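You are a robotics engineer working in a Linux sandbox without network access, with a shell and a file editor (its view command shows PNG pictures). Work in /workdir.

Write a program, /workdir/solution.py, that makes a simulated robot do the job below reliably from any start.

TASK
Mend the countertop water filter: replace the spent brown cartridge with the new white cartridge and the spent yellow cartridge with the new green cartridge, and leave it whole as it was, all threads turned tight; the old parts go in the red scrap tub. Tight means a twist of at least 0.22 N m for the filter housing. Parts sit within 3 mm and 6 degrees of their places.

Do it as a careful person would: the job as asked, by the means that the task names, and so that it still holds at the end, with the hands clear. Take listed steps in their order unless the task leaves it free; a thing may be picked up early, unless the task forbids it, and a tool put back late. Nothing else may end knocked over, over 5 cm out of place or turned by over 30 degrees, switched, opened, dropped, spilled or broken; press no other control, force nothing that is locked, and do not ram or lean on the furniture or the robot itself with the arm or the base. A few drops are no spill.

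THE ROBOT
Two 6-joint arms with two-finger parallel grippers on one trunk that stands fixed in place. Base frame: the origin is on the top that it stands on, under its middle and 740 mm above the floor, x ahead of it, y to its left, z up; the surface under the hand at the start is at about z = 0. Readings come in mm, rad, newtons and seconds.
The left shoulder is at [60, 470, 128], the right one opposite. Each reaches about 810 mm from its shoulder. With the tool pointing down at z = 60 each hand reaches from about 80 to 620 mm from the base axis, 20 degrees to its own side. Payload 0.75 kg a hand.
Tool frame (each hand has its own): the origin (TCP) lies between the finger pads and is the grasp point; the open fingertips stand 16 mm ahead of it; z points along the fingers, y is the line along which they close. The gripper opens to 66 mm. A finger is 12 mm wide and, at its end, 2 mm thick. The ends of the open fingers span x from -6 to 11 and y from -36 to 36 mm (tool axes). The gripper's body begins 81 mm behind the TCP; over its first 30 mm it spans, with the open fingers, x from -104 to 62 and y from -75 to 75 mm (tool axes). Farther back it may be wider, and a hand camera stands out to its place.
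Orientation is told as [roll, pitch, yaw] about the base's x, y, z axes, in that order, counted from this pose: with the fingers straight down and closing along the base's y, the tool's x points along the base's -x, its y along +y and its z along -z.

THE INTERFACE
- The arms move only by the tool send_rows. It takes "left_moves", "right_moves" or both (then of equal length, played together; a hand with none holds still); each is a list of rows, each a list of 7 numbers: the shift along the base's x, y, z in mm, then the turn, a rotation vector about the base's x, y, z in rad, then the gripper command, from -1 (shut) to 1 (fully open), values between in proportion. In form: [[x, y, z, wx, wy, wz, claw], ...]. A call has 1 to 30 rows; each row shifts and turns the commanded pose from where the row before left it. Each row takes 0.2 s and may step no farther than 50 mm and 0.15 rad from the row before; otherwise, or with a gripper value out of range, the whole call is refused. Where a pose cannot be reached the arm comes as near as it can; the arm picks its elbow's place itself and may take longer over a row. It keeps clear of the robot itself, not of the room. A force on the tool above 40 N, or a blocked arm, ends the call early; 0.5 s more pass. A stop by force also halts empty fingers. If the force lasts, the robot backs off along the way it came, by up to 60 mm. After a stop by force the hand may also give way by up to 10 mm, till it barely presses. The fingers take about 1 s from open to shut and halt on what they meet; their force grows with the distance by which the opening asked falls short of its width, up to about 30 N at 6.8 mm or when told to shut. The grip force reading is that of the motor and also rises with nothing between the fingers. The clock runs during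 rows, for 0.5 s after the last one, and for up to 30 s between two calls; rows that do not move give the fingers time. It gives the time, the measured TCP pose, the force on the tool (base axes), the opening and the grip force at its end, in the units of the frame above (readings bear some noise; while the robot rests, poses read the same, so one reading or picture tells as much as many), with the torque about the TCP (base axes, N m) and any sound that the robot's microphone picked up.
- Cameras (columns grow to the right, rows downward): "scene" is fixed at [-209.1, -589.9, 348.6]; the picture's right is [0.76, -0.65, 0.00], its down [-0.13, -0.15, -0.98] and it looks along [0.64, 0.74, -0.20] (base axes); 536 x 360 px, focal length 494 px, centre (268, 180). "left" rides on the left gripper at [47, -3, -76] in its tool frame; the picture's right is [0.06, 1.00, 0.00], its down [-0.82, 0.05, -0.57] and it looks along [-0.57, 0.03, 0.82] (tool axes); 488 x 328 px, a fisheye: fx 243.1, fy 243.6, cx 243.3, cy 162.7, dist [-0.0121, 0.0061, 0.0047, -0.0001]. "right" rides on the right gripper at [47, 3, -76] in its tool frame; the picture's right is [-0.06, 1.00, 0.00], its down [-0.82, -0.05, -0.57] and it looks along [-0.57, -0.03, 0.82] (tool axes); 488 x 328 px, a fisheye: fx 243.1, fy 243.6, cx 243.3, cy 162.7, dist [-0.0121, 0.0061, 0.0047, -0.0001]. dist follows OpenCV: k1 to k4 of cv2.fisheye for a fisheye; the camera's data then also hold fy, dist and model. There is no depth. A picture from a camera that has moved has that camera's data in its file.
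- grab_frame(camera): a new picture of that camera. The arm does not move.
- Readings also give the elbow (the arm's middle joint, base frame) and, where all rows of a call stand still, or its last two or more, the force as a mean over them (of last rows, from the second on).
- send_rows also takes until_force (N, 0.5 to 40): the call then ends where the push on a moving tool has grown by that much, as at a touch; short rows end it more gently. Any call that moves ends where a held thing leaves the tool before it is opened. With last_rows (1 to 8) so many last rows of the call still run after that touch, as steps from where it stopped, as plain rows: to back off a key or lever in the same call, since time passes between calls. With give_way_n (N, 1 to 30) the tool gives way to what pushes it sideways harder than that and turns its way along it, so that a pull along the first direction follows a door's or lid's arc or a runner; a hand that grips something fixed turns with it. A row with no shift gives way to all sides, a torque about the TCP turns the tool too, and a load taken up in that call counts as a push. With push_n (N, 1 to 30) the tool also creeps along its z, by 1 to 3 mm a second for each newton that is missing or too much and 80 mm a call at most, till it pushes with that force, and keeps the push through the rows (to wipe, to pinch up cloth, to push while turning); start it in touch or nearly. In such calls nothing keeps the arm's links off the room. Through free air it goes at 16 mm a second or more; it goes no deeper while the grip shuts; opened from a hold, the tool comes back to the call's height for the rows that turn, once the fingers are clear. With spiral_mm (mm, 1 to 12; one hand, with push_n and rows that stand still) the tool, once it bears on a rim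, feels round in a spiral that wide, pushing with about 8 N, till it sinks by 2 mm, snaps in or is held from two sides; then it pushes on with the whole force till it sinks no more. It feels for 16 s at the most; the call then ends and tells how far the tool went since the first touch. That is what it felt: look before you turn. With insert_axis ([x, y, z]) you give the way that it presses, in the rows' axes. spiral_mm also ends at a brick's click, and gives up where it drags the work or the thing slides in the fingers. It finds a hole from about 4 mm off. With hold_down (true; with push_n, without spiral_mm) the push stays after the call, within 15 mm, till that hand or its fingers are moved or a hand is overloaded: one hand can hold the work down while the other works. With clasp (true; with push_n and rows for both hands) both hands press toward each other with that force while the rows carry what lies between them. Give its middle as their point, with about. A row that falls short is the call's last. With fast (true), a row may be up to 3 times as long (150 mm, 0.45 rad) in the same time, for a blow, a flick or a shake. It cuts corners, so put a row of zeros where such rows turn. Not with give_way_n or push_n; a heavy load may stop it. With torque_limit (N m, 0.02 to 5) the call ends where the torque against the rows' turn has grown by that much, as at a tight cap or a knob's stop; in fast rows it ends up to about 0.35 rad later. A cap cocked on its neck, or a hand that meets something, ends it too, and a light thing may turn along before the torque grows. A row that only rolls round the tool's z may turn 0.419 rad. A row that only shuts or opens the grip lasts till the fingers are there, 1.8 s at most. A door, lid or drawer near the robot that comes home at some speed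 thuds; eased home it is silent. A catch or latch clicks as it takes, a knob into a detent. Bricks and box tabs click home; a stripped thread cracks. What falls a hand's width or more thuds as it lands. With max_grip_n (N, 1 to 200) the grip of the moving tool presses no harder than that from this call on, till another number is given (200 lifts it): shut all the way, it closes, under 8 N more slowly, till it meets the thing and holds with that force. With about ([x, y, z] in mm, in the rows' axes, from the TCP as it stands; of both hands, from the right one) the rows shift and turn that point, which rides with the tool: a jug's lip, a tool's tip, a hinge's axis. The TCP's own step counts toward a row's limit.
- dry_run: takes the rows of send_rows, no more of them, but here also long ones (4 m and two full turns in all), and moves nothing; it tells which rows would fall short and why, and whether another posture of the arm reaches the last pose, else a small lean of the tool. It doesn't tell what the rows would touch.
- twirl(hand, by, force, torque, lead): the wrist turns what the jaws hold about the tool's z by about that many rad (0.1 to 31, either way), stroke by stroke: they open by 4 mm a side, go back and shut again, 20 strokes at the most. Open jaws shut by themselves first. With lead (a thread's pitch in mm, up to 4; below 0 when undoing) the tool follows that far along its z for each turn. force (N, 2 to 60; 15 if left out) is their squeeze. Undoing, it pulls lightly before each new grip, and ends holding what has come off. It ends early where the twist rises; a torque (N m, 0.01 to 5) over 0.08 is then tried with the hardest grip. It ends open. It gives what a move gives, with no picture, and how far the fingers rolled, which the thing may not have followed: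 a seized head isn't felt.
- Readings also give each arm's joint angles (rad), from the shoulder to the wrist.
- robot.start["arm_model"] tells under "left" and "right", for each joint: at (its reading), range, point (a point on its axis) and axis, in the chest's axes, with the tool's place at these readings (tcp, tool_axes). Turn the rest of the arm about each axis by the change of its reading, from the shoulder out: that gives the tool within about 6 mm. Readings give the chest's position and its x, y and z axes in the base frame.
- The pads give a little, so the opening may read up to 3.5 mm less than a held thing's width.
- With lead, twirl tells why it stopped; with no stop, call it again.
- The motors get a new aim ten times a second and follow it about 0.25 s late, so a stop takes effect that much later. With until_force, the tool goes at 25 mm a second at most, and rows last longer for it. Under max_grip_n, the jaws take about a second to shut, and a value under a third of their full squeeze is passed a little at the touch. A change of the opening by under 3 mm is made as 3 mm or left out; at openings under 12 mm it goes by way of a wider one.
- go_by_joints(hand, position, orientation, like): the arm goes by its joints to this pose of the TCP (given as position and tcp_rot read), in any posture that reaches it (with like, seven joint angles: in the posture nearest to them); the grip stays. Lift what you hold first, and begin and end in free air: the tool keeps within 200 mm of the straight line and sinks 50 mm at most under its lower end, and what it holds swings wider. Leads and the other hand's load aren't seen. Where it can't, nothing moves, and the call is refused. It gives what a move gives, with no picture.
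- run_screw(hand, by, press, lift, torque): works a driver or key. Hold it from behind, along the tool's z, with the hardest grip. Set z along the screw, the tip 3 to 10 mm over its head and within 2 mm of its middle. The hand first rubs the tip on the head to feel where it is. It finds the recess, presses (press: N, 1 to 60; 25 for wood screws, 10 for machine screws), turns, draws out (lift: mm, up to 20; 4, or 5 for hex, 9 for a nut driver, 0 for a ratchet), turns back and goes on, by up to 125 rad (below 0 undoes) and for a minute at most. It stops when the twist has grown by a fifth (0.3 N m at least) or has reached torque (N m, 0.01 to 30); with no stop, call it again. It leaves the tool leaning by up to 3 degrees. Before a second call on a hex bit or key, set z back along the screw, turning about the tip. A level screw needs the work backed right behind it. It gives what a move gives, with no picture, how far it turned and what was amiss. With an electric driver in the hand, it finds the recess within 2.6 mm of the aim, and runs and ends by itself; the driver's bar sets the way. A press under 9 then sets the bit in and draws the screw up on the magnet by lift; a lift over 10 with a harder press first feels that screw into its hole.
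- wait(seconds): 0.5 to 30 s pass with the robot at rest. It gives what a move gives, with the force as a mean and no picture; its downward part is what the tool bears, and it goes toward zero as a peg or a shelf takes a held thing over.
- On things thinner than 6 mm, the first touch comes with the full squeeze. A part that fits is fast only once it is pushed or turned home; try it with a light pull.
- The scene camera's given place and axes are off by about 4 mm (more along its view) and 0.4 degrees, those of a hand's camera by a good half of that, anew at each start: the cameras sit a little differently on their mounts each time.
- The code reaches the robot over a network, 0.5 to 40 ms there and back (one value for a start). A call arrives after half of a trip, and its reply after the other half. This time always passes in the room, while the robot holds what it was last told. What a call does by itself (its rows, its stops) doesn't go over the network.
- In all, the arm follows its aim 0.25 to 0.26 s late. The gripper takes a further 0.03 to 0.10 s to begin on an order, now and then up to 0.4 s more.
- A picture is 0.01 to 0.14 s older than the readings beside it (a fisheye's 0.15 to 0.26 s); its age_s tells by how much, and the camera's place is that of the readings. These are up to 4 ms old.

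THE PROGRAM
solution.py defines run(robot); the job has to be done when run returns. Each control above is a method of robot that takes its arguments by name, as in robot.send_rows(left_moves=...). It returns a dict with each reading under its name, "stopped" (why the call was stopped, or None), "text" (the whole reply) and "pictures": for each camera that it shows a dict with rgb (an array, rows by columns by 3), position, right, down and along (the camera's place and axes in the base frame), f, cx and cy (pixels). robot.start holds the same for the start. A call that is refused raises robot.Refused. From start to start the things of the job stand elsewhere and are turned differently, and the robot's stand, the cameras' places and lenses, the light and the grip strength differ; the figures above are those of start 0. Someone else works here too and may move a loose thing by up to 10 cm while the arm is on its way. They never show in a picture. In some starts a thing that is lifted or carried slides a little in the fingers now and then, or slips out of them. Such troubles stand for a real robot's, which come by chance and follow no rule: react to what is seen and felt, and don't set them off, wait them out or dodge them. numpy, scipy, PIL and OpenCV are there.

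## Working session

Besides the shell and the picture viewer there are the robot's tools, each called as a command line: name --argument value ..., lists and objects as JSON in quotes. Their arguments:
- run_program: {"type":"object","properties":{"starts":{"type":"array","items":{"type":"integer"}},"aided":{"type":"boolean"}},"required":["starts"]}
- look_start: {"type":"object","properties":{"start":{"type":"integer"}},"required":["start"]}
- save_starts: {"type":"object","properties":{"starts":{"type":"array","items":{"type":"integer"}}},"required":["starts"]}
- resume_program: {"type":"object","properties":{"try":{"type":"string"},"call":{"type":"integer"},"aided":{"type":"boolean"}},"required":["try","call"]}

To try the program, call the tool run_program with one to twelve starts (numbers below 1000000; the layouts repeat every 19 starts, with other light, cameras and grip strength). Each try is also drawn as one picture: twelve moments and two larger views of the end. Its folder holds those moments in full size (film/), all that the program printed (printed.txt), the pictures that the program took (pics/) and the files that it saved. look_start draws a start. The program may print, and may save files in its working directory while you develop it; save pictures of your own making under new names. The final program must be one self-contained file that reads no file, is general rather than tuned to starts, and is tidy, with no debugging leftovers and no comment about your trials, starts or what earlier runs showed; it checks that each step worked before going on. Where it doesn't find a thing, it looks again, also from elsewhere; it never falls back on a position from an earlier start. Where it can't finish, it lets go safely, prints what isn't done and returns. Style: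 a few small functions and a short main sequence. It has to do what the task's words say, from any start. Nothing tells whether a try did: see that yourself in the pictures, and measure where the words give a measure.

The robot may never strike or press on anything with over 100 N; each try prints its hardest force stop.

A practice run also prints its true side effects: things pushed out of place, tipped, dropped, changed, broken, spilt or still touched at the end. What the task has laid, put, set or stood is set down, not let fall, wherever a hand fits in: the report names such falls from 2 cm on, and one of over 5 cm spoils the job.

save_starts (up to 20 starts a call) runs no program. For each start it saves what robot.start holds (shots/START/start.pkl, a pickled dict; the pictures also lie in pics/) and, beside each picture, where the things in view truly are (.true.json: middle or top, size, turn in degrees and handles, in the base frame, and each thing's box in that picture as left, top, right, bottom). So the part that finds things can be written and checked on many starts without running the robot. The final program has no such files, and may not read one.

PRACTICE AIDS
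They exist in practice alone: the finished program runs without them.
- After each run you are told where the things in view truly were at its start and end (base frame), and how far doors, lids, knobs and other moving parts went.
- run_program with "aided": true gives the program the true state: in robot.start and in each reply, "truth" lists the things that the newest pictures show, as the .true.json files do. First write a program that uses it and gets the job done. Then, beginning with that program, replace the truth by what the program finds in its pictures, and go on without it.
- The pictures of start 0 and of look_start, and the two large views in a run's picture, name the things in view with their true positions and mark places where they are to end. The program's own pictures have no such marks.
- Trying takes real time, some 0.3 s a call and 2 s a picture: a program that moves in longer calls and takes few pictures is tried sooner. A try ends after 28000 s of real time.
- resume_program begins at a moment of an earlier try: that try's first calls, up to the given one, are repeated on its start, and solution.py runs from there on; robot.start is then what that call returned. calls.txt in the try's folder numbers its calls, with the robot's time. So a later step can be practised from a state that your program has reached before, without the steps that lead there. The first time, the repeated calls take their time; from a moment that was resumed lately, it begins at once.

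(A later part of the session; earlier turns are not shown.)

```bash
cd /workdir && cat src/4_world.py src/5_moves.py src/6_looks.py
```

```text
# ---------------------------------------------------------------- what stands where

class World:
    """The arms and all that is known about the things on the table."""

    def __init__(self, robot):
        self.arms = [Arm(robot, side) for side in ("left", "right")]
        self.filter = self.tub = self.back = None
        self.housings = {key: Thing(f"housing of the {key} cartridge", HOUSING) for key in SOCKETS}
        self.cartridges = {key: Thing(f"{key} cartridge", CARTRIDGE, colour=key)
                           for key in (*SOCKETS, "white", "green")}
        for key in SOCKETS:
            for thing in (self.housings[key], self.cartridges[key]):
                thing.socket, thing.lost = key, False
        lean = unit(np.array([-0.38, 0, 1]))
        self.fixtures = [Thing("mast foot", (49, 48), np.zeros(3)), Thing("mast joint", (38, 110), np.zeros(3)),
                         Thing("mast", (20, 520), UP * 100, lean)]
        self.fixtures += [Thing("arm foot", (110, 130), arm.shoulder * [1, 1, 0]) for arm in self.arms]

    def other(self, arm):
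        return self.arms[arm is self.arms[0]]

    def things(self):
        return [t for t in (*self.housings.values(), *self.cartridges.values()) if t.foot is not None]

    def seat(self, key, thing):
        """Where a thing's foot lies when it is home in a socket."""
        return placed(self.filter, [0, SOCKETS[key], BASE_TOP if thing.colour else SEAL_TOP])

    def set_filter(self, pose):
        self.filter = pose
        for thing in (*self.housings.values(), *self.cartridges.values()):
            if thing.socket and thing.in_hand is None:
                thing.foot, thing.axis = self.seat(thing.socket, thing) + UP * thing.rise, UP

    def filled(self, key):
        return any(one.socket == key for one in self.cartridges.values())

    def sealed(self):
        """Places along the filter of the cartridges that still stand as they were made."""
        return [y for key, y in SOCKETS.items() if self.cartridges[key].socket and self.housings[key].socket
                and self.housings[key].in_hand is None]

    def screens(self):
        return [t for t in self.things() if t.in_hand is None and not (t.colour and t.socket
                                                                       and self.housings[t.socket].socket)]

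    def in_tub(self, places):
        local = relative(self.tub, np.c_[places, np.zeros(len(places))])
        return (abs(local[:, :2]) < TUB_SIZE[:2] / 2).all(1)

    def floor(self, places):
        """The height of what a thing would rest on."""
        local = relative(self.filter, np.c_[places, np.zeros(len(places))])[:, :2] - [0, np.mean(BASE_ENDS)]
        on_base = (abs(local) < [BASE_HALF_WIDTH - 5, np.ptp(BASE_ENDS) / 2 - 5]).all(1)
        return np.maximum(self.in_tub(places) * TUB_FLOOR, on_base * BASE_TOP)

    def vacant(self, points, *ignored):
        """How far points are from all that stands on the table."""
        others = [t for t in self.things() + self.fixtures if t not in ignored and t.in_hand is None and not t.lost]
        distances = [thing.distance(points) for thing in others]
        local = relative(self.filter, points)
        for middle, half in (([0, np.mean(BASE_ENDS), 19], [55, np.ptp(BASE_ENDS) / 2, 19]), ([0, 144, 19], [7, 10, 7]),
                             ([0, SPOUT_Y, 110], [7, 7, 70]), ([0, SPOUT_Y - 40, 180], [8, 42, 29]),
                             ([140, SPOUT_Y - 5, 13], [45, 150, 14])):   # base, inlet, spout, seal board
            distances.append(box_distance(abs(local - middle) - half))
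        local = relative(self.tub, points)
        wall = abs((abs(local[..., :2]) - TUB_SIZE[:2] / 2 + 2).max(-1)) - 2
        distances.append(box_distance(np.stack([wall, local[..., 2] - TUB_SIZE[2]], -1)))
        leaflet = self.back + 0.4 * points[..., 2] - points[..., 0]   # it leans back behind the work
        distances.append(box_distance(np.stack([leaflet, points[..., 2] - 270], -1)))
        return np.min(distances, axis=0)


# ---------------------------------------------------------------- planning moves

def outline(arm, opening):
    """Points on the hand and on what it holds, in the tool's frame."""
    back, wide, out, side = lattice(np.linspace(0, 1, 8), [0, 1], [0, 1], [-1, 1]).T
    fingers = np.c_[np.where(wide, 11 + 10 * back, -6 - 18 * back), side * (opening / 2 + 1 + 41 * back * out),
                    15 - 96 * back]
    body = lattice(np.linspace(-104, 62, 7), np.linspace(-75, 75, 7), [-81, -111])
    camera = lattice([45, 72], [-22, 0, 22], [-62, -90])
    wrist = (45 * level(np.arange(8) * np.pi / 4) - UP * np.array([150, 200])[:, None, None]).reshape(-1, 3)
    points = [fingers, body, camera, wrist]
    if arm.held:
        foot, axis = arm.held.in_hand
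        ring = arm.held.radius * level(np.arange(8) * np.pi / 4) @ frame(axis).T
        points += [foot + ring + axis * along for along in np.linspace(0, arm.held.length, 5)]
    return np.vstack(points)


def clearance(world, arm, postures, *ignored, opening=None):
    """How far the arm and its load stay from everything, for each posture."""
    R, p, _, joints = arm.chain(np.array(postures))
    points = outline(arm, opening or arm.gap) @ R.transpose(0, 2, 1) + p[:, None]
    forearm = np.linspace(joints[:, 2], joints[:, 4], 8, axis=1)
    return np.minimum(world.vacant(points, *ignored).min(1), world.vacant(forearm).min(1) - 40)


def hand_height(arm, R):
    """How far the lowest point of the hand or its load lies under the TCP."""
    return -(outline(arm, arm.gap) @ R[2]).min()


def frame(axis, side=np.array([0.0, 1.0, 0.0])):
    """Axes with z along an axis and y nearest to a side."""
    across = unit(np.cross(side, axis))
    return np.stack([across, np.cross(axis, across), axis], 1)


def tool_poses(foot, axis, hold, spins=24):
    """The tool's poses from above that put a thing, held in a given way, at a pose."""
    upright = axis[2] > 0.9
    own = frame(axis) if upright else frame(axis, unit(np.cross(UP, axis)))
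    turns = np.linspace(0, 2 * np.pi, spins if upright else 2, endpoint=False)
    return [(R, foot - R @ hold[0]) for R in own @ rot(np.outer(turns, UP)) @ frame(hold[1]).T if R[2, 2] < -0.45]


def choose(world, arm, poses, way, *ignored, opening=None, costs=0.0):
    """The index of the roomiest of some tool poses, and its room; way(R) leads from each into free air."""
    rooms, scores = np.full((2, len(poses)), -np.inf)
    body = outline(arm, OPEN)
    body = body[body[:, 2] < -40]
    for index, (R, p) in enumerate(poses):
        q = arm.solve(R, p)
        near = None if q is None else arm.reach(R, p + way(R), q, 0.12)
        if near is not None and abs(q[5]) < 2.8:
            low = body @ R[2] + p[2]
            rooms[index] = min(low.min(), *clearance(world, arm, np.linspace(q, near, 4), *ignored, opening=opening))
            facing = -R[:, 0] @ level(world.filter[2])   # from the labels' side the camera sees the most
            scores[index] = min(rooms[index], 12) + 0.1 * min(rooms[index], 50) + 3 * facing - 2 * abs(q[3])
    best = np.argmax(scores - costs) if poses else None
    return best, rooms[best] if poses else -np.inf


def path_margin(world, arm, path):
    """By how much a path beats the room that it should have; near its ends, their room will do."""
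    postures = np.vstack([path[0]] + [np.linspace(a, b, count + 1)[1:] for a, b, count in zip(path, path[1:], (5, 24, 5))])
    rooms, places = clearance(world, arm, postures), arm.pose(postures)[1]
    wanted = [rooms[end] - 2 + 0.25 * np.maximum(norm(places - places[end]) - 50, 0) for end in (0, -1)]
    return (rooms - np.minimum(np.minimum(*wanted), 25)).min()


def travel(world, arm, R, p):
    """Bring the tool to a pose: up, across and down, clear of everything."""
    arm.sync()
    ends, best = [(arm.pose(), arm.q), ((R, p), arm.reach(R, p))], (-np.inf, None)
    if ends[1][1] is None:
        raise Trouble(f"a place is out of the {arm.side} arm's reach")
    for height, pull in sorted(lattice([45, 85, 130, 175, 225, 280][0 if arm.held else 2:], [0, 50, 110]).tolist(), key=sum):
        vias = []
        for (axes, place), q in ends:
            rise = max(0, height + hand_height(arm, axes) - place[2])
            vias.append(arm.reach(axes, place + UP * rise + unit((arm.shoulder - place) * [1, 1, 0]) * pull, q))
        if all(via is not None for via in vias):
            path = [arm.q, *vias, ends[1][1]]
            best = max(best, (path_margin(world, arm, path), path), key=lambda found: found[0])
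            if best[0] >= 0:
                break
    if best[0] < -15:
        raise Trouble(f"the {arm.side} arm has no clear way")
    for straight, q in zip((True, False, True), best[1][1:]):
        if abs(q - arm.q).max() > 0.03:
            arm.line(*arm.pose(q)) if straight else arm.swing(q)


def rest(world, arm):
    """Take an arm out of the way."""
    place = arm.shoulder * [1, 0.9, 0] + [200, 0, 290]
    if norm(arm.pose()[1] - place) > 40:
        travel(world, arm, DOWN, place)


def free_spots(world, thing, near, *arms):
    """Good places on the table to stand a thing, within reach of some arms, the best first."""
    spots = lattice(np.arange(10, 400, 12.0), np.arange(-360, 361, 12.0), [0.0])
    room = np.min([world.vacant(spots + UP * z, thing) for z in (20, 100)], axis=0) - thing.radius
    score = np.minimum(room, 70) - 0.08 * norm(spots - near)
    for arm in arms:
        out = norm((spots - arm.shoulder)[:, :2])
        score -= 0.5 * np.maximum(out - 520, 0) + np.maximum(260 - out, 0)
    usable = (room > 20) & ~world.in_tub(spots[:, :2])
    return [spots[index] for index in peaks(spots, (score + 1000) * usable, 4, 40.0)]


# ---------------------------------------------------------------- looking

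def look(arm):
    """A picture from where the hand is; it also tells how a held thing sits."""
    view = arm.look()
    if arm.held:
        if not arm.holds(arm.held):
            raise Trouble(f"the {arm.held.name} has left the {arm.side} hand")
        measure_hold(view, arm.held)
        view.hide(arm.held)
    return view


def look_round(arm, count):
    """Pictures all round the hand, by turning its last joint."""
    views = []
    for angle in np.linspace(-1, 1, count) * np.pi * (count - 1) / count * (1 if arm.q[5] < 0 else -1):
        arm.roll(angle)
        views.append(look(arm))
    return views


def lookout(arm):
    return np.array([200, 0.4 * arm.shoulder[1], 330 if arm.held else 300])


def search(world, arm, place, name, find):
    """Look from over a place, then from both lookouts, till find(views, radius) succeeds."""
    if place is not None:
        rest(world, world.other(arm))
        away = (place - arm.shoulder) * [1, 1, 0]
        over = arm.shoulder * [1, 1, 0] + unit(away) * np.clip(norm(away) - 40, 250, 490) + UP * 250
        travel(world, arm, DOWN, over + UP * (30 if arm.held else 0))
        if find(look_round(arm, 6), 170):
            return
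    views = []
    for one in (arm, world.other(arm)):
        travel(world, one, DOWN, lookout(one))
        views += look_round(one, 6)
        rest(world, one)
    if not find(views, 450):
        raise Trouble(f"the {name} isn't in sight")


def find_tub(world, views):
    tub, score = find_slab(views, "red", TUB_SIZE[2] - 3, TUB_SIZE[:2])
    if score > 0.35:
        corners = placed(tub, lattice([-0.5, 0.5], [-0.5, 0.5], [0]) * TUB_SIZE)
        world.tub, world.back = tub, max(world.back or 0, world.filter[0] + 130, corners[:, 0].max() + 10)
    world.tub_score = score
    return score > 0.35


def find_loose(world, views, thing, radius):
    """Look for a thing that stands or lies near its last place, or has dropped into a socket. True if it is seen."""
    middle = np.array([200.0, 0, 0]) if radius > 400 else thing.at(0.5)
    found = [(*find_thing(world, views, thing, middle, radius, False), None)]
    for key in SOCKETS:
        if world.housings[key].socket is None and not (thing.colour and world.filled(key)):
            found.append((rate_in_socket(world, views, thing, key) + 0.05, world.seat(key, thing), UP, key))
    if max(one[0] for one in found) < SEEN + 0.08:
        found.append((*find_thing(world, views, thing, middle, radius, True), None))
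    score, *state = max(found, key=lambda one: one[0])
    thing.score = [round(one[0], 2) for one in found]
    if score > SEEN:
        (thing.foot, thing.axis, thing.socket), thing.lost = state, False
        if thing.socket and not thing.colour:
            thing.rise = THREAD_RISE
        world.back = max(world.back, thing.foot[0] + 40)
    return score > SEEN


def survey(world):
    """Calibrate both arms and find everything on the table."""
    views = []
    for arm in world.arms:
        arm.sync()
        arm.line(arm.pose()[0], arm.pose()[1] * [1, 1, 0] + UP * 290)
        arm.swing(arm.solve(DOWN, lookout(arm)))
    for arm in world.arms:
        views += look_round(arm, 6)
    if not calibrate(world, views) or not find_tub(world, views):
        raise Trouble("the filter and the tub aren't both in sight")
    for arm, key in zip(world.arms[::-1], ("yellow", "brown")):
        rest(world, world.other(arm))
        travel(world, arm, DOWN, placed(world.filter, [-10, SOCKETS[key], 235]))
        views += look_round(arm, 4)
        align_filter(world, views, (12, 8, 5, 3), world.arms)
    find_tub(world, views[:12])
    for key in ("white", "green"):
        find_loose(world, views[:12], world.cartridges[key], 450)


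def locate(world, arm, thing):
    """Seek a thing whose place isn't known."""
    if thing.lost:
        search(world, arm, None if thing.foot is None else thing.at(0.5), thing.name,
               lambda views, radius: find_loose(world, views, thing, radius))


def track(world, arm, thing):
    """Refine a loose thing's pose by a picture from close by."""
    score, foot, axis = find_thing(world, [look(arm)], thing, thing.at(0.5), 20, thing.axis[2] < 0.7)
    thing.score = score
    if score < SEEN - 0.05:
        thing.lost = True
        raise Trouble(f"the {thing.name} isn't where it was")
    turned = thing.colour and axis @ thing.axis < 0
    thing.foot, thing.axis = (foot + axis * thing.length, -axis) if turned else (foot, axis)


def track_filter(world, arm):
    """Refine the filter's pose by a picture from close by, which is returned."""
    was, view = world.filter, look(arm)
    if not align_filter(world, [view], (8, 5, 3)):
        world.set_filter(was)
        search(world, arm, placed(was, [0, 0, 0]), "filter", lambda views, _: find_filter(world, views))
        raise Trouble("the filter isn't where it was")
    return view


def check_tub(world, arm):
    cells = placed(world.tub, lattice(np.linspace(-0.4, 0.4, 13), np.linspace(-0.38, 0.38, 9), [0]) * TUB_SIZE)
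    views = [look(arm)]
    red, brown, yellow = (table_map(views, colour, 20, cells[:, :2]) for colour in ("red", "brown", "yellow"))
    world.tub_score = (np.max([red, brown, yellow], axis=0) < -0.6).sum(), (red > 0).sum()
    if (np.max([red, brown, yellow], axis=0) < -0.6).sum() > 0.25 * (red > 0).sum():
        search(world, arm, placed(world.tub, [0, 0, 0]), "tub", lambda views, _: find_tub(world, views))
        raise Trouble("the tub isn't where it was")
```

```bash
cd /workdir && cat src/7_skills.py src/9_dev.py; cat tr.sh build.sh
```

```text
# ---------------------------------------------------------------- handling

UPRIGHT = (0,)   # angles between the fingers and the axis of what they grip
FOR_LAYING = (0.65, -0.65, 0.95, -0.95, 1.3, -1.3)
ANYHOW = (0, 0.25, -0.25, 0.5, -0.5, 0.95, -0.95, 1.57, -1.57)


def opening_for(thing):
    return min(OPEN, 2 * thing.radius + 20)


def best_grasp(world, arm, thing, angles):
    """The best tool pose to take a thing at one of some angles to its axis, or None."""
    poses, costs, lying = [], [], thing.axis[2] < 0.7
    for angle in angles:
        axis = np.array([np.sin(angle), 0, -np.cos(angle)])
        hold = UP * (6 if lying and thing.colour else 0) - axis * (thing.length - GRIP_DEPTH), axis
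        poses += tool_poses(thing.foot, thing.axis, hold)
        costs += [25 * (abs(angle) - angles[0])] * (len(poses) - len(costs))
    inside = [one for one in world.things() if thing.socket and one.socket == thing.socket]
    index, room = choose(world, arm, poses, lambda R: -60 * R[:, 2], thing, *inside,
                         opening=opening_for(thing), costs=np.array(costs))
    return poses[index] if room > 3 else None


def approach(world, arm, thing, angles):
    """Bring the open fingers round a thing, looking at it again from close by."""
    rest(world, world.other(arm))
    grasp, foot, axis = best_grasp(world, arm, thing, angles), thing.foot, thing.axis
    if grasp is None:
        raise Trouble(f"the {arm.side} hand can't get at the {thing.name}")
    R, p = grasp
    if arm.opening != opening_for(thing):
        arm.grip(opening_for(thing))
    travel(world, arm, R, p - 60 * R[:, 2])
    track_filter(world, arm) if thing.socket else track(world, arm, thing)
    turn = rot(np.cross(axis, thing.axis))
    R, p = turn @ R, thing.foot + turn @ (p - foot)
    arm.line(R, p - 38 * R[:, 2])
    arm.settle(R, p - 38 * R[:, 2], 1.5)
    arm.line(R, p)
    if norm(arm.pose()[1] - p) > 10:
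        thing.lost = not thing.socket
        raise Trouble(f"the {arm.side} fingers don't get round the {thing.name}")
    arm.settle(R, p)


def close_on(arm, thing):
    arm.grip(0.0)
    if not arm.holds(thing):
        thing.lost, thing.socket = True, None
        raise Trouble(f"the {arm.side} hand has missed the {thing.name}")


def lift(arm, thing, height):
    """Raise a gripped thing straight up till its foot is at a height."""
    R, p = arm.pose()
    axis = unit(thing.axis @ R * [1, 0, 1])
    middle = (thing.at(1) - thing.axis * GRIP_DEPTH - p) @ R * [1, 0, 1]
    arm.held, thing.in_hand = thing, (middle - axis * (thing.length - GRIP_DEPTH), axis)
    thing.socket, thing.rise = None, 0.0
    arm.line(R, p + UP * (height - arm.tip_place[2]), 10.0)
    look(arm)


def let_go(arm, opening=OPEN):
    """Open the fingers where they are and draw the hand back."""
    thing, (R, p) = arm.held, arm.pose()
    if thing:
        thing.foot, thing.axis = arm.tip_place, R @ thing.in_hand[1]
        arm.held = thing.in_hand = None
    arm.relax()
    arm.grip(opening)
    arm.line(R, p - 62 * R[:, 2])


def pick(world, arm, thing, angles):
    approach(world, arm, thing, angles)
    close_on(arm, thing)
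    lift(arm, thing, thing.foot[2] + 40)


def best_release(world, arm, goals, *ignored, costs=None):
    """The best of some goal poses (foot, axis) for the held thing, and the tool's pose for it."""
    options = [(index, pose) for index, goal in enumerate(goals) for pose in tool_poses(*goal, arm.held.in_hand)]
    costs = np.linspace(0, 4, len(goals)) if costs is None else costs
    best, room = choose(world, arm, [pose for _, pose in options], lambda R: UP * 40, *ignored,
                        opening=opening_for(arm.held), costs=np.array([costs[index] for index, _ in options]))
    if room < -8:
        raise Trouble(f"there is no room to set the {arm.held.name} down")
    return goals[options[best][0]], options[best][1]


def aim(arm, R, foot, axis):
    """The tool pose nearest to R that puts the held thing at a pose."""
    R = rot(np.cross(R @ arm.held.in_hand[1], axis)) @ R
    return R, foot - R @ arm.tip


def park(world, arm, *arms):
    """Set the held thing on the table, upright if the grip allows, within reach of some arms."""
    thing = arm.held
    spots = free_spots(world, thing, arm.tip_place * [1, 1, 0], arm, *arms)
    goals = [(spot, UP) for spot in spots]
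    if thing.in_hand[1][2] > -0.5:
        goals = [(spot + UP * thing.radius - axis * thing.length / 2, axis) for spot in spots
                 for axis in [unit((arm.shoulder - spot) * [1, 1, 0])]]
    (foot, axis), (R, p) = best_release(world, arm, goals)
    travel(world, arm, R, p + UP * 40)
    look(arm)
    R, p = aim(arm, R, foot, axis)
    arm.line(R, p + UP * 5, 10.0)
    if arm.lower(foot[2]) > 14:
        for other in world.things():
            other.lost |= other is not thing and not other.socket and norm(other.foot - foot) < 160
        raise Trouble(f"the {thing.name} doesn't come to rest on the table")
    let_go(arm, opening_for(thing))
    track(world, arm, thing)


def fetch(world, arm, thing, angles=UPRIGHT):
    """Get a thing into a hand; it is first stood up, or passed on by the other arm, if need be."""
    for _ in range(5):
        if arm.held is thing and (angles != UPRIGHT or thing.in_hand[1][2] < -0.97):
            return
        for one in world.arms:
            if one.held:
                park(world, one, arm)
        locate(world, arm, thing)
        ways = [(arm, angles)] + [(one, ANYHOW[:count]) for count in (1, 7, 9) for one in (world.other(arm), arm)]
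        way = next((way for way in ways if best_grasp(world, way[0], thing, way[1])), None)
        if way is None:
            break
        pick(world, way[0], thing, way[1])
    raise Trouble(f"the {arm.side} hand can't get at the {thing.name}")


def bring_home(world, arm, key, heights):
    """Hold a thing over its socket at each of some heights, aiming it anew by a picture."""
    def over(height):
        return aim(arm, R, world.seat(key, arm.held) * [1, 1, 0] + UP * height, UP)

    inside = [one for one in world.things() if one.socket == key]
    _, (R, _) = best_release(world, arm, [(world.seat(key, arm.held) + UP * 20, UP)], *inside)
    travel(world, arm, *over(heights[0]))
    for height in heights[1:]:
        track_filter(world, arm)
        arm.settle(*over(arm.tip_place[2]), 1.5)
        arm.line(*over(height), 10.0)
    track_filter(world, arm)
    arm.settle(*over(arm.tip_place[2]), 0.5)
    arm.line(*over(NECK_TOP), 5.0, learn=False)


# ---------------------------------------------------------------- threads

def regrip(arm, housing, way):
    """Open, turn the hand back to the start of a stroke (1 tightens, -1 undoes) and grip again."""
    if arm.opening < OPEN:
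        arm.grip(OPEN)
    arm.roll(-way * arm.spin * STROKE / 2)
    close_on(arm, housing)


def twist(arm, angle, **options):
    """Turn the gripped housing along its thread (above 0 tightens). Gives the angle turned."""
    first = arm.angles[5]
    arm.roll(arm.command[5] + arm.spin * angle, -angle * THREAD_RISE / THREAD_TURN, **options)
    return arm.spin * (arm.angles[5] - first)


def unscrew(world, arm, housing):
    """Undo a housing and lift it off its cartridge."""
    approach(world, arm, housing, UPRIGHT)
    for _ in range(int(THREAD_TURN / STROKE) + 1):
        regrip(arm, housing, -1)
        rise = min(THREAD_RISE - housing.rise, STROKE * THREAD_RISE / THREAD_TURN)
        if not arm.roll(-arm.spin * STROKE / 2, rise + 0.5) or not arm.holds(housing):
            raise Trouble(f"the {housing.name} doesn't turn")
        housing.rise += rise
        world.set_filter(world.filter)
    lift(arm, housing, BASE_TOP + CARTRIDGE[1] + 10)


def screw_down(arm, housing):
    """Turn a housing that sits on its thread till it meets the seal. Gives the angle turned."""
    turned = 0.0
    while turned < THREAD_TURN + STROKE:
        regrip(arm, housing, 1)
        brisk = np.clip(THREAD_TURN - 1.0 - turned, 0, STROKE)
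        for angle, step in ((brisk, 0.38), (STROKE - brisk, 0.08)):
            turned += twist(arm, angle, step=step, torque_limit=0.25) if angle else 0
            if arm.reply["stopped"]:
                return turned
    raise Trouble(f"the {housing.name} doesn't take its thread")


def tighten(arm, housing):
    for _ in range(8):
        twist(arm, 0.04)
        if arm.reply[arm.side + "_ft_torque"][2] > TIGHT:
            return
    raise Trouble(f"the {housing.name} doesn't get tight")


# ---------------------------------------------------------------- the job

def take_housing(world, arm, housing):
    locate(world, arm, housing)
    if housing.socket:
        unscrew(world, arm, housing)
    fetch(world, arm, housing)


def open_housing(world, arm, key):
    """Unscrew a housing and stand it on the table."""
    housing = world.housings[key]
    locate(world, arm, housing)
    if housing.socket:
        unscrew(world, arm, housing)
    if arm.held:
        park(world, arm)


def discard(world, thing):
    """Lay a spent cartridge in the tub."""
    arm = min(world.arms, key=lambda one: norm(one.shoulder[:2] - world.tub[:2]))
    locate(world, min(world.arms, key=lambda one: norm(one.shoulder - thing.foot)), thing)
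    if thing.in_hand is None and world.in_tub(thing.at(0.5)[None, :2])[0]:
        return
    fetch(world, arm, thing, FOR_LAYING)
    goals = []
    for across, heading in lattice([-30, 30, -15, 15, 0], [0, np.pi]):
        axis = level(world.tub[2] + heading) * np.cos(0.33) + UP * np.sin(0.33)
        middle = placed(world.tub, [0, across, TUB_FLOOR + thing.radius * np.cos(0.33)])
        goals.append((middle - axis * [1, 1, 0] * (thing.length / 2 + 8), axis))
    _, (R, p) = best_release(world, arm, goals)
    travel(world, arm, R, p + UP * 60)
    check_tub(world, arm)
    arm.line(R, p * [1, 1, 0] + UP * (TUB_FLOOR + thing.radius + 9), 8.0, learn=False)   # it pivots till it lies
    let_go(arm, 2 * thing.radius + 9)
    thing.axis = unit(thing.axis * [1, 1, 0])
    track(world, arm, thing)
    if not world.in_tub(thing.at(0.5)[None, :2])[0]:
        raise Trouble(f"the {thing.name} isn't in the tub")


def insert(world, arm, thing, key):
    """Seat a new cartridge in an open socket."""
    locate(world, arm, thing)
    if thing.socket == key:
        return
    fetch(world, arm, thing)
    bring_home(world, arm, key, [NECK_TOP + 12])
    if arm.lower(BASE_TOP) > 6:
        raise Trouble(f"the {thing.name} doesn't go into its socket")
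    let_go(arm, opening_for(thing))
    thing.socket = key
    thing.score = rate_in_socket(world, [track_filter(world, arm)], thing, key)
    if thing.score < SEEN - 0.1:
        thing.lost, thing.socket = True, None
        raise Trouble(f"the {thing.name} isn't seen in its socket")


def close_housing(world, arm, key):
    """Put a housing over its cartridge and screw it tight."""
    housing = world.housings[key]
    take_housing(world, arm, housing)
    bring_home(world, arm, key, [BASE_TOP + CARTRIDGE[1] + 12, NECK_TOP + 12])
    if arm.lower(SEAL_TOP + THREAD_RISE) > 10:
        raise Trouble(f"the {housing.name} doesn't go down to its thread")
    arm.relax()
    arm.held = housing.in_hand = None
    housing.socket, housing.rise = key, THREAD_RISE / 2
    if screw_down(arm, housing) < THREAD_TURN - 3:
        raise Trouble(f"the {housing.name} jams on its thread")
    tighten(arm, housing)
    housing.rise = 0.0
    let_go(arm)
    track_filter(world, arm)


def recover(world):
    """After a mishap, bring each hand into free air and note what it has lost."""
    for arm in world.arms:
        thing = arm.held
        if thing and arm.holds(thing):
            R, p = arm.pose()
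            clear = 40 if world.floor(arm.tip_place[None, :2])[0] < BASE_TOP else thing.length + 35
            arm.line(R, p + UP * max(0, clear - arm.tip_place[2]), 10.0)
        elif thing or arm.pose()[1][2] < 175:
            let_go(arm, opening_for(thing) if thing else max(arm.opening, min(OPEN, arm.gap + 20)))
            if thing:
                thing.lost = True


def attempt(world, step, *arguments):
    """Do a step, starting it anew after each mishap."""
    for _ in range(8):
        try:
            return step(world, *arguments)
        except Trouble as trouble:
            print("trying again:", trouble)
            recover(world)
    raise Trouble("it failed again and again")


def run(robot):
    world = World(robot)
    survey(world)
    for arm, spent, new in zip(world.arms, ("brown", "yellow"), ("white", "green")):
        attempt(world, open_housing, arm, spent)
        attempt(world, discard, world.cartridges[spent])
        attempt(world, insert, arm, world.cartridges[new], spent)
        attempt(world, close_housing, arm, spent)
    for arm in world.arms:
        rest(world, arm)
    print("done")


# ================================================================ DEV TAIL
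import pickle, traceback, time as _time, copy as _copy
np.set_printoptions(precision=1, suppress=True, linewidth=220)
LOG = []; CUR = {}; OUT = []
def say(*a):
    OUT.append(f"[{len(LOG)} t={CUR.get('t',0):.0f}] " + ' '.join(str(x) for x in a))
_print = print
def print(*a):
    say('PRINT', *a); _print(*a)
def _strip(r):
    r = dict(r)
    if r.get('pictures'): r['pictures'] = {k: {a: b for a, b in v.items() if a != 'rgb'} for k, v in r['pictures'].items()}
    return r
class Proxy:
    def __init__(s, robot): s.robot = robot; s.start = robot.start; s.Refused = robot.Refused
    def __getattr__(s, name):
        def call(**k):
            r = getattr(s.robot, name)(**k); LOG.append((name, k, _strip(r))); CUR['t'] = r.get('time_s', CUR.get('t', 0))
            if r.get('truth'): CUR['truth'] = r['truth']
            extra = ' | '.join(l for l in r['text'].split('\n') if not l.startswith(('time_s', 'left_', 'right_', 'chest', 'left joints', 'right joints')))
            if name != 'grab_frame' and (r['stopped'] or extra.strip()): say('   !', name, r['stopped'], extra[:300])
            return r
        return call
def _truth(thing):
    nm = {'brown': 'spent brown cartridge', 'yellow': 'spent yellow cartridge'}.get(thing.colour, f'{thing.colour} cartridge') if thing.colour else 'filter housing'
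    c = [t for t in CUR.get('truth', []) if t['name'] == nm and 'centre' in t]
    if not c or thing.foot is None: return ''
    t = min(c, key=lambda t: norm(np.array(t['centre']) - thing.at(.5)))
    return f"est {thing.at(.5)} tilt {np.degrees(np.arccos(np.clip(thing.axis[2],-1,1))):.1f} err {thing.at(.5) - t['centre']} truetilt {t['tilt']}"
def _snap(kind, **k):
    w = CUR['world']
    SNAP.append(dict(kind=kind, call=len(LOG), filter=_copy.copy(w.filter), tub=_copy.copy(w.tub), back=w.back, cal=[a.calibration.copy() for a in w.arms],
        held=[a.held and a.held.name for a in w.arms], things={t.name: (_copy.copy(t.foot), _copy.copy(t.axis), t.socket, t.in_hand, t.lost, t.rise) for t in (*w.housings.values(), *w.cartridges.values())}, truth=CUR.get('truth'), **k))
SNAP = []
def _trace(name, after=None, before=None):
    f = globals()[name]
    def g(*a, **k):
        if before: before(*a)
        r = f(*a, **k)
        if after: after(r, *a)
        return r
    globals()[name] = g
def _ft():
    w = CUR['world']; c = [t for t in CUR.get('truth', []) if t['name'] == 'black cartridge']
    return f"filter {w.filter[:2]} {np.degrees(w.filter[2]):.1f} fit {w.fit[0]}/{w.fit[1]:.2f}" + (f" err {w.filter[:2] - c[0]['centre'][:2]}" if c else '')
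def _nm(a): return ' '.join(getattr(x, 'side', None) or getattr(x, 'name', None) or x for x in a if isinstance(x, (Arm, Thing, str)))
for _n in ('survey', 'open_housing', 'discard', 'insert', 'close_housing', 'pick', 'park', 'recover', 'let_go', 'unscrew', 'search'):
    if _n in globals(): _trace(_n, before=lambda *a, _n=_n: (say('>>', _n, _nm(a)), _snap(_n)))
_trace('align_filter', lambda r, w, views, *a: say('    align', len(views), r, _ft()))
_trace('find_loose', lambda r, w, views, t, rad: say('    find_loose', t.name, len(views), rad, r, t.score, t.socket, _truth(t)), lambda w, views, t, rad: _snap('relocate', thing=t.name, views=[v.call for v in views], radius=rad))
_trace('find_thing', lambda r, w, views, t, m, rad, ly: rad == 20 and (_snap('track', thing=t.name, views=[v.call for v in views], middle=m, lying=ly), say('    see', t.name, f'{r[0]:.2f}')))
_trace('track', lambda r, w, a, t: say('    track', t.name, f'{t.score:.2f}', _truth(t)))
_trace('check_tub', lambda r, w, a: say('    check_tub', w.tub_score))
_trace('rate_in_socket', lambda r, w, v, t, k: say('    in_socket', t.name, k, f'{r:.2f}'))
_trace('path_margin', lambda r, *a: r < 0 and say('      margin', f'{r:.0f}'))
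_trace('screw_down', lambda r, *a: say('    screw_down', f'{r:.2f}'))
_trace('twist', lambda r, arm, angle: angle < 0.1 and say('    tighten', f'{r:.3f}', arm.reply[arm.side + '_ft_torque'][2], arm.gap))
_trace('measure_hold', lambda r, v, t: say('    hold', t.name, f'{r:.2f}', t.in_hand[0], f'{np.degrees(np.arctan2(t.in_hand[1][0], -t.in_hand[1][2])):.1f}', 'gap', v.arm.gap, _truth(t)), lambda v, t: _snap('hold', thing=t.name, views=[v.call]))
_trace('find_tub', lambda r, w, views: say('    tub', len(views), r, f'{w.tub_score:.2f}', w.tub, [(t['centre'], t['yaw']) for t in CUR.get('truth', []) if 'tub' in t['name'] and 'centre' in t]))
_trace('choose', lambda r, w, arm, poses, *a: say('    choose', arm.side, len(poses), r[0], f'room {r[1]:.0f}'))
_look = Arm.look
def _look2(s):
    v = _look(s); v.call = len(LOG); _snap('look', side=s.side); return v
Arm.look = _look2
_W = World.__init__
def _W2(s, robot): CUR['world'] = s; _W(s, robot)
World.__init__ = _W2
def _armtrace(name):
    f = getattr(Arm, name)
    def g(s, *a, **k):
        n = len(LOG); r = f(s, *a, **k); R, p = s.pose(); rp = s.reply
        miss = f'miss {p + R @ s.tip - a[1] - a[0] @ s.tip} {np.degrees(norm(unrot(R @ a[0].T)[:2])):.1f}' if name in ('settle', 'line') else ''
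        say('      ', name, s.side[0], len(LOG) - n, 'p', p, 'tip z %.1f' % (p + R @ s.tip)[2], miss, 'F', rp[s.side + '_force'], 'T', rp[s.side + '_ft_torque'], 'j6 %.2f gap %.1f' % (s.angles[5], s.gap), r if r is not None else '')
        return r
    setattr(Arm, name, g)
for _n in ('settle', 'line', 'lower', 'roll', 'grip', 'swing'): _armtrace(_n)
_run = run
def run(robot):
    t0 = _time.process_time()
    try: _run(Proxy(robot))
    except Exception:
        say(traceback.format_exc()); _print(traceback.format_exc()[-900:])
    _print('calls', len(LOG), 'time', CUR.get('t'), 'cpu %.0f' % (_time.process_time() - t0))
    pickle.dump((robot.start, LOG, SNAP), open('log.pkl', 'wb')); open('trace.txt', 'w').write('\n'.join(OUT) + '\n')
# usage: tr.sh RUN [from] [to]  -- condensed trace
d=$(ls -d runs/$1* | head -1); grep -v ' roll \| grip \| swing \| line \|>> rest\| choose ' $d/trace.txt | cut -c1-${W:-175} | sed -n "${2:-1},${3:-200}p"
cd /workdir && cat src/[1-8]*.py > core.py && if [ "$1" = final ]; then cp core.py solution.py; else cat core.py src/9_dev.py > solution.py; fi && python3 -c "import solution" && wc -l core.py
```

run_program --starts '[0,16]' --aided true

```text
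start 0: the program ran to its end; ended at 661 s after 404 calls; force stops 0; side effects: none; picture: runs/013_start0/film.png
truly, at the start (base frame, mm): red seal middle [350.0, 65.0, 40.0], turned -90.0 degrees; white cartridge middle [222.0, -16.0, 48.0], turned -75.0 degrees; red seal middle [350.0, -20.0, 40.0], turned -90.0 degrees; black cartridge middle [350.0, -20.0, 86.0], turned -90.0 degrees; red seal middle [350.0, -105.0, 40.0], turned -90.0 degrees; green cartridge middle [124.0, 45.0, 48.0], turned 168.0 degrees; filter housing middle [350.0, 65.0, 98.0], turned -90.0 degrees; filter housing middle [350.0, -20.0, 98.0], turned -90.0 degrees; filter housing middle [350.0, -105.0, 98.0], turned -90.0 degrees; filter spout middle [350.0, -215.0, 125.0], turned -90.0 degrees; spent brown cartridge middle [350.0, 65.0, 86.0], turned -90.0 degrees; spent yellow cartridge middle [350.0, -105.0, 86.0], turned -90.0 degrees; red scrap tub top [419.0, 275.0, 4.0], turned -106.0 degrees; filter base middle [350.0, -41.0, 30.0], turned -90.0 degrees; seal board middle [490.0, -190.0, 13.0], turned -90.0 degrees; red scrap tub middle [419.0, 275.0, 20.0], turned -106.0 degrees
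truly, at the end (base frame, mm): red seal middle [350.0, 65.0, 40.0], turned -90.0 degrees; white cartridge middle [349.0, 65.0, 86.0], turned -152.0 degrees; red seal middle [350.0, -20.0, 40.0], turned -90.0 degrees; black cartridge middle [350.0, -20.0, 86.0], turned -90.0 degrees; red seal middle [350.0, -105.0, 40.0], turned -90.0 degrees; green cartridge middle [349.0, -105.0, 86.0], turned -160.0 degrees; filter housing middle [350.0, 65.0, 98.0], turned 13.0 degrees; filter housing middle [350.0, -20.0, 98.0], turned -90.0 degrees; filter housing middle [350.0, -105.0, 98.0], turned -84.0 degrees; filter spout middle [350.0, -214.0, 125.0], turned -90.0 degrees; spent brown cartridge middle [435.0, 277.0, 21.0], turned 163.0 degrees; spent yellow cartridge middle [389.0, 276.0, 21.0], turned -17.0 degrees; red scrap tub top [416.0, 278.0, 4.0], turned -104.0 degrees; red scrap tub middle [416.0, 278.0, 20.0], turned -104.0 degrees; seal board middle [490.0, -190.0, 13.0], turned -90.0 degrees
trying again: the white cartridge doesn't go into its socket
trying again: the green cartridge doesn't go into its socket
done
calls 404 time 660.9 cpu 25

start 16: the program ran to its end; ended at 667 s after 400 calls; force stops 0; side effects: none; picture: runs/013_start16/film.png
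truly, at the start (base frame, mm): red seal middle [200.0, 65.0, 40.0], turned -90.0 degrees; white cartridge middle [-20.0, 189.0, 48.0], turned 129.0 degrees; red seal middle [200.0, -20.0, 40.0], turned -90.0 degrees; black cartridge middle [200.0, -20.0, 86.0], turned -90.0 degrees; red seal middle [200.0, -105.0, 40.0], turned -90.0 degrees; green cartridge middle [305.0, 65.0, 48.0], turned 40.0 degrees; filter housing middle [200.0, 65.0, 98.0], turned -90.0 degrees; filter housing middle [200.0, -20.0, 98.0], turned -90.0 degrees; filter housing middle [200.0, -105.0, 98.0], turned -90.0 degrees; filter spout middle [200.0, -215.0, 125.0], turned -90.0 degrees; spent brown cartridge middle [200.0, 65.0, 86.0], turned -90.0 degrees; spent yellow cartridge middle [200.0, -105.0, 86.0], turned -90.0 degrees; red scrap tub top [254.0, 285.0, 4.0], turned -80.0 degrees; leaflet middle [498.0, 83.0, 133.0], turned -92.0 degrees; seal board middle [340.0, -190.0, 13.0], turned -90.0 degrees; filter base middle [200.0, -41.0, 30.0], turned -90.0 degrees
truly, at the end (base frame, mm): red seal middle [201.0, 64.0, 40.0], turned -90.0 degrees; white cartridge middle [200.0, 64.0, 86.0], turned 127.0 degrees; red seal middle [201.0, -21.0, 40.0], turned -90.0 degrees; black cartridge middle [201.0, -21.0, 86.0], turned -90.0 degrees; red seal middle [200.0, -106.0, 40.0], turned -90.0 degrees; green cartridge middle [200.0, -107.0, 86.0], turned 144.0 degrees; filter housing middle [201.0, 64.0, 98.0], turned 30.0 degrees; filter housing middle [201.0, -21.0, 98.0], turned -90.0 degrees; filter housing middle [200.0, -106.0, 98.0], turned -101.0 degrees; filter spout middle [200.0, -216.0, 125.0], turned -90.0 degrees; spent brown cartridge middle [256.0, 294.0, 21.0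], turned -172.0 degrees; spent yellow cartridge middle [223.0, 283.0, 20.0], turned -171.0 degrees; red scrap tub middle [254.0, 285.0, 20.0], turned -80.0 degrees; seal board middle [340.0, -190.0, 13.0], turned -90.0 degrees
done
calls 400 time 666.9 cpu 25
```

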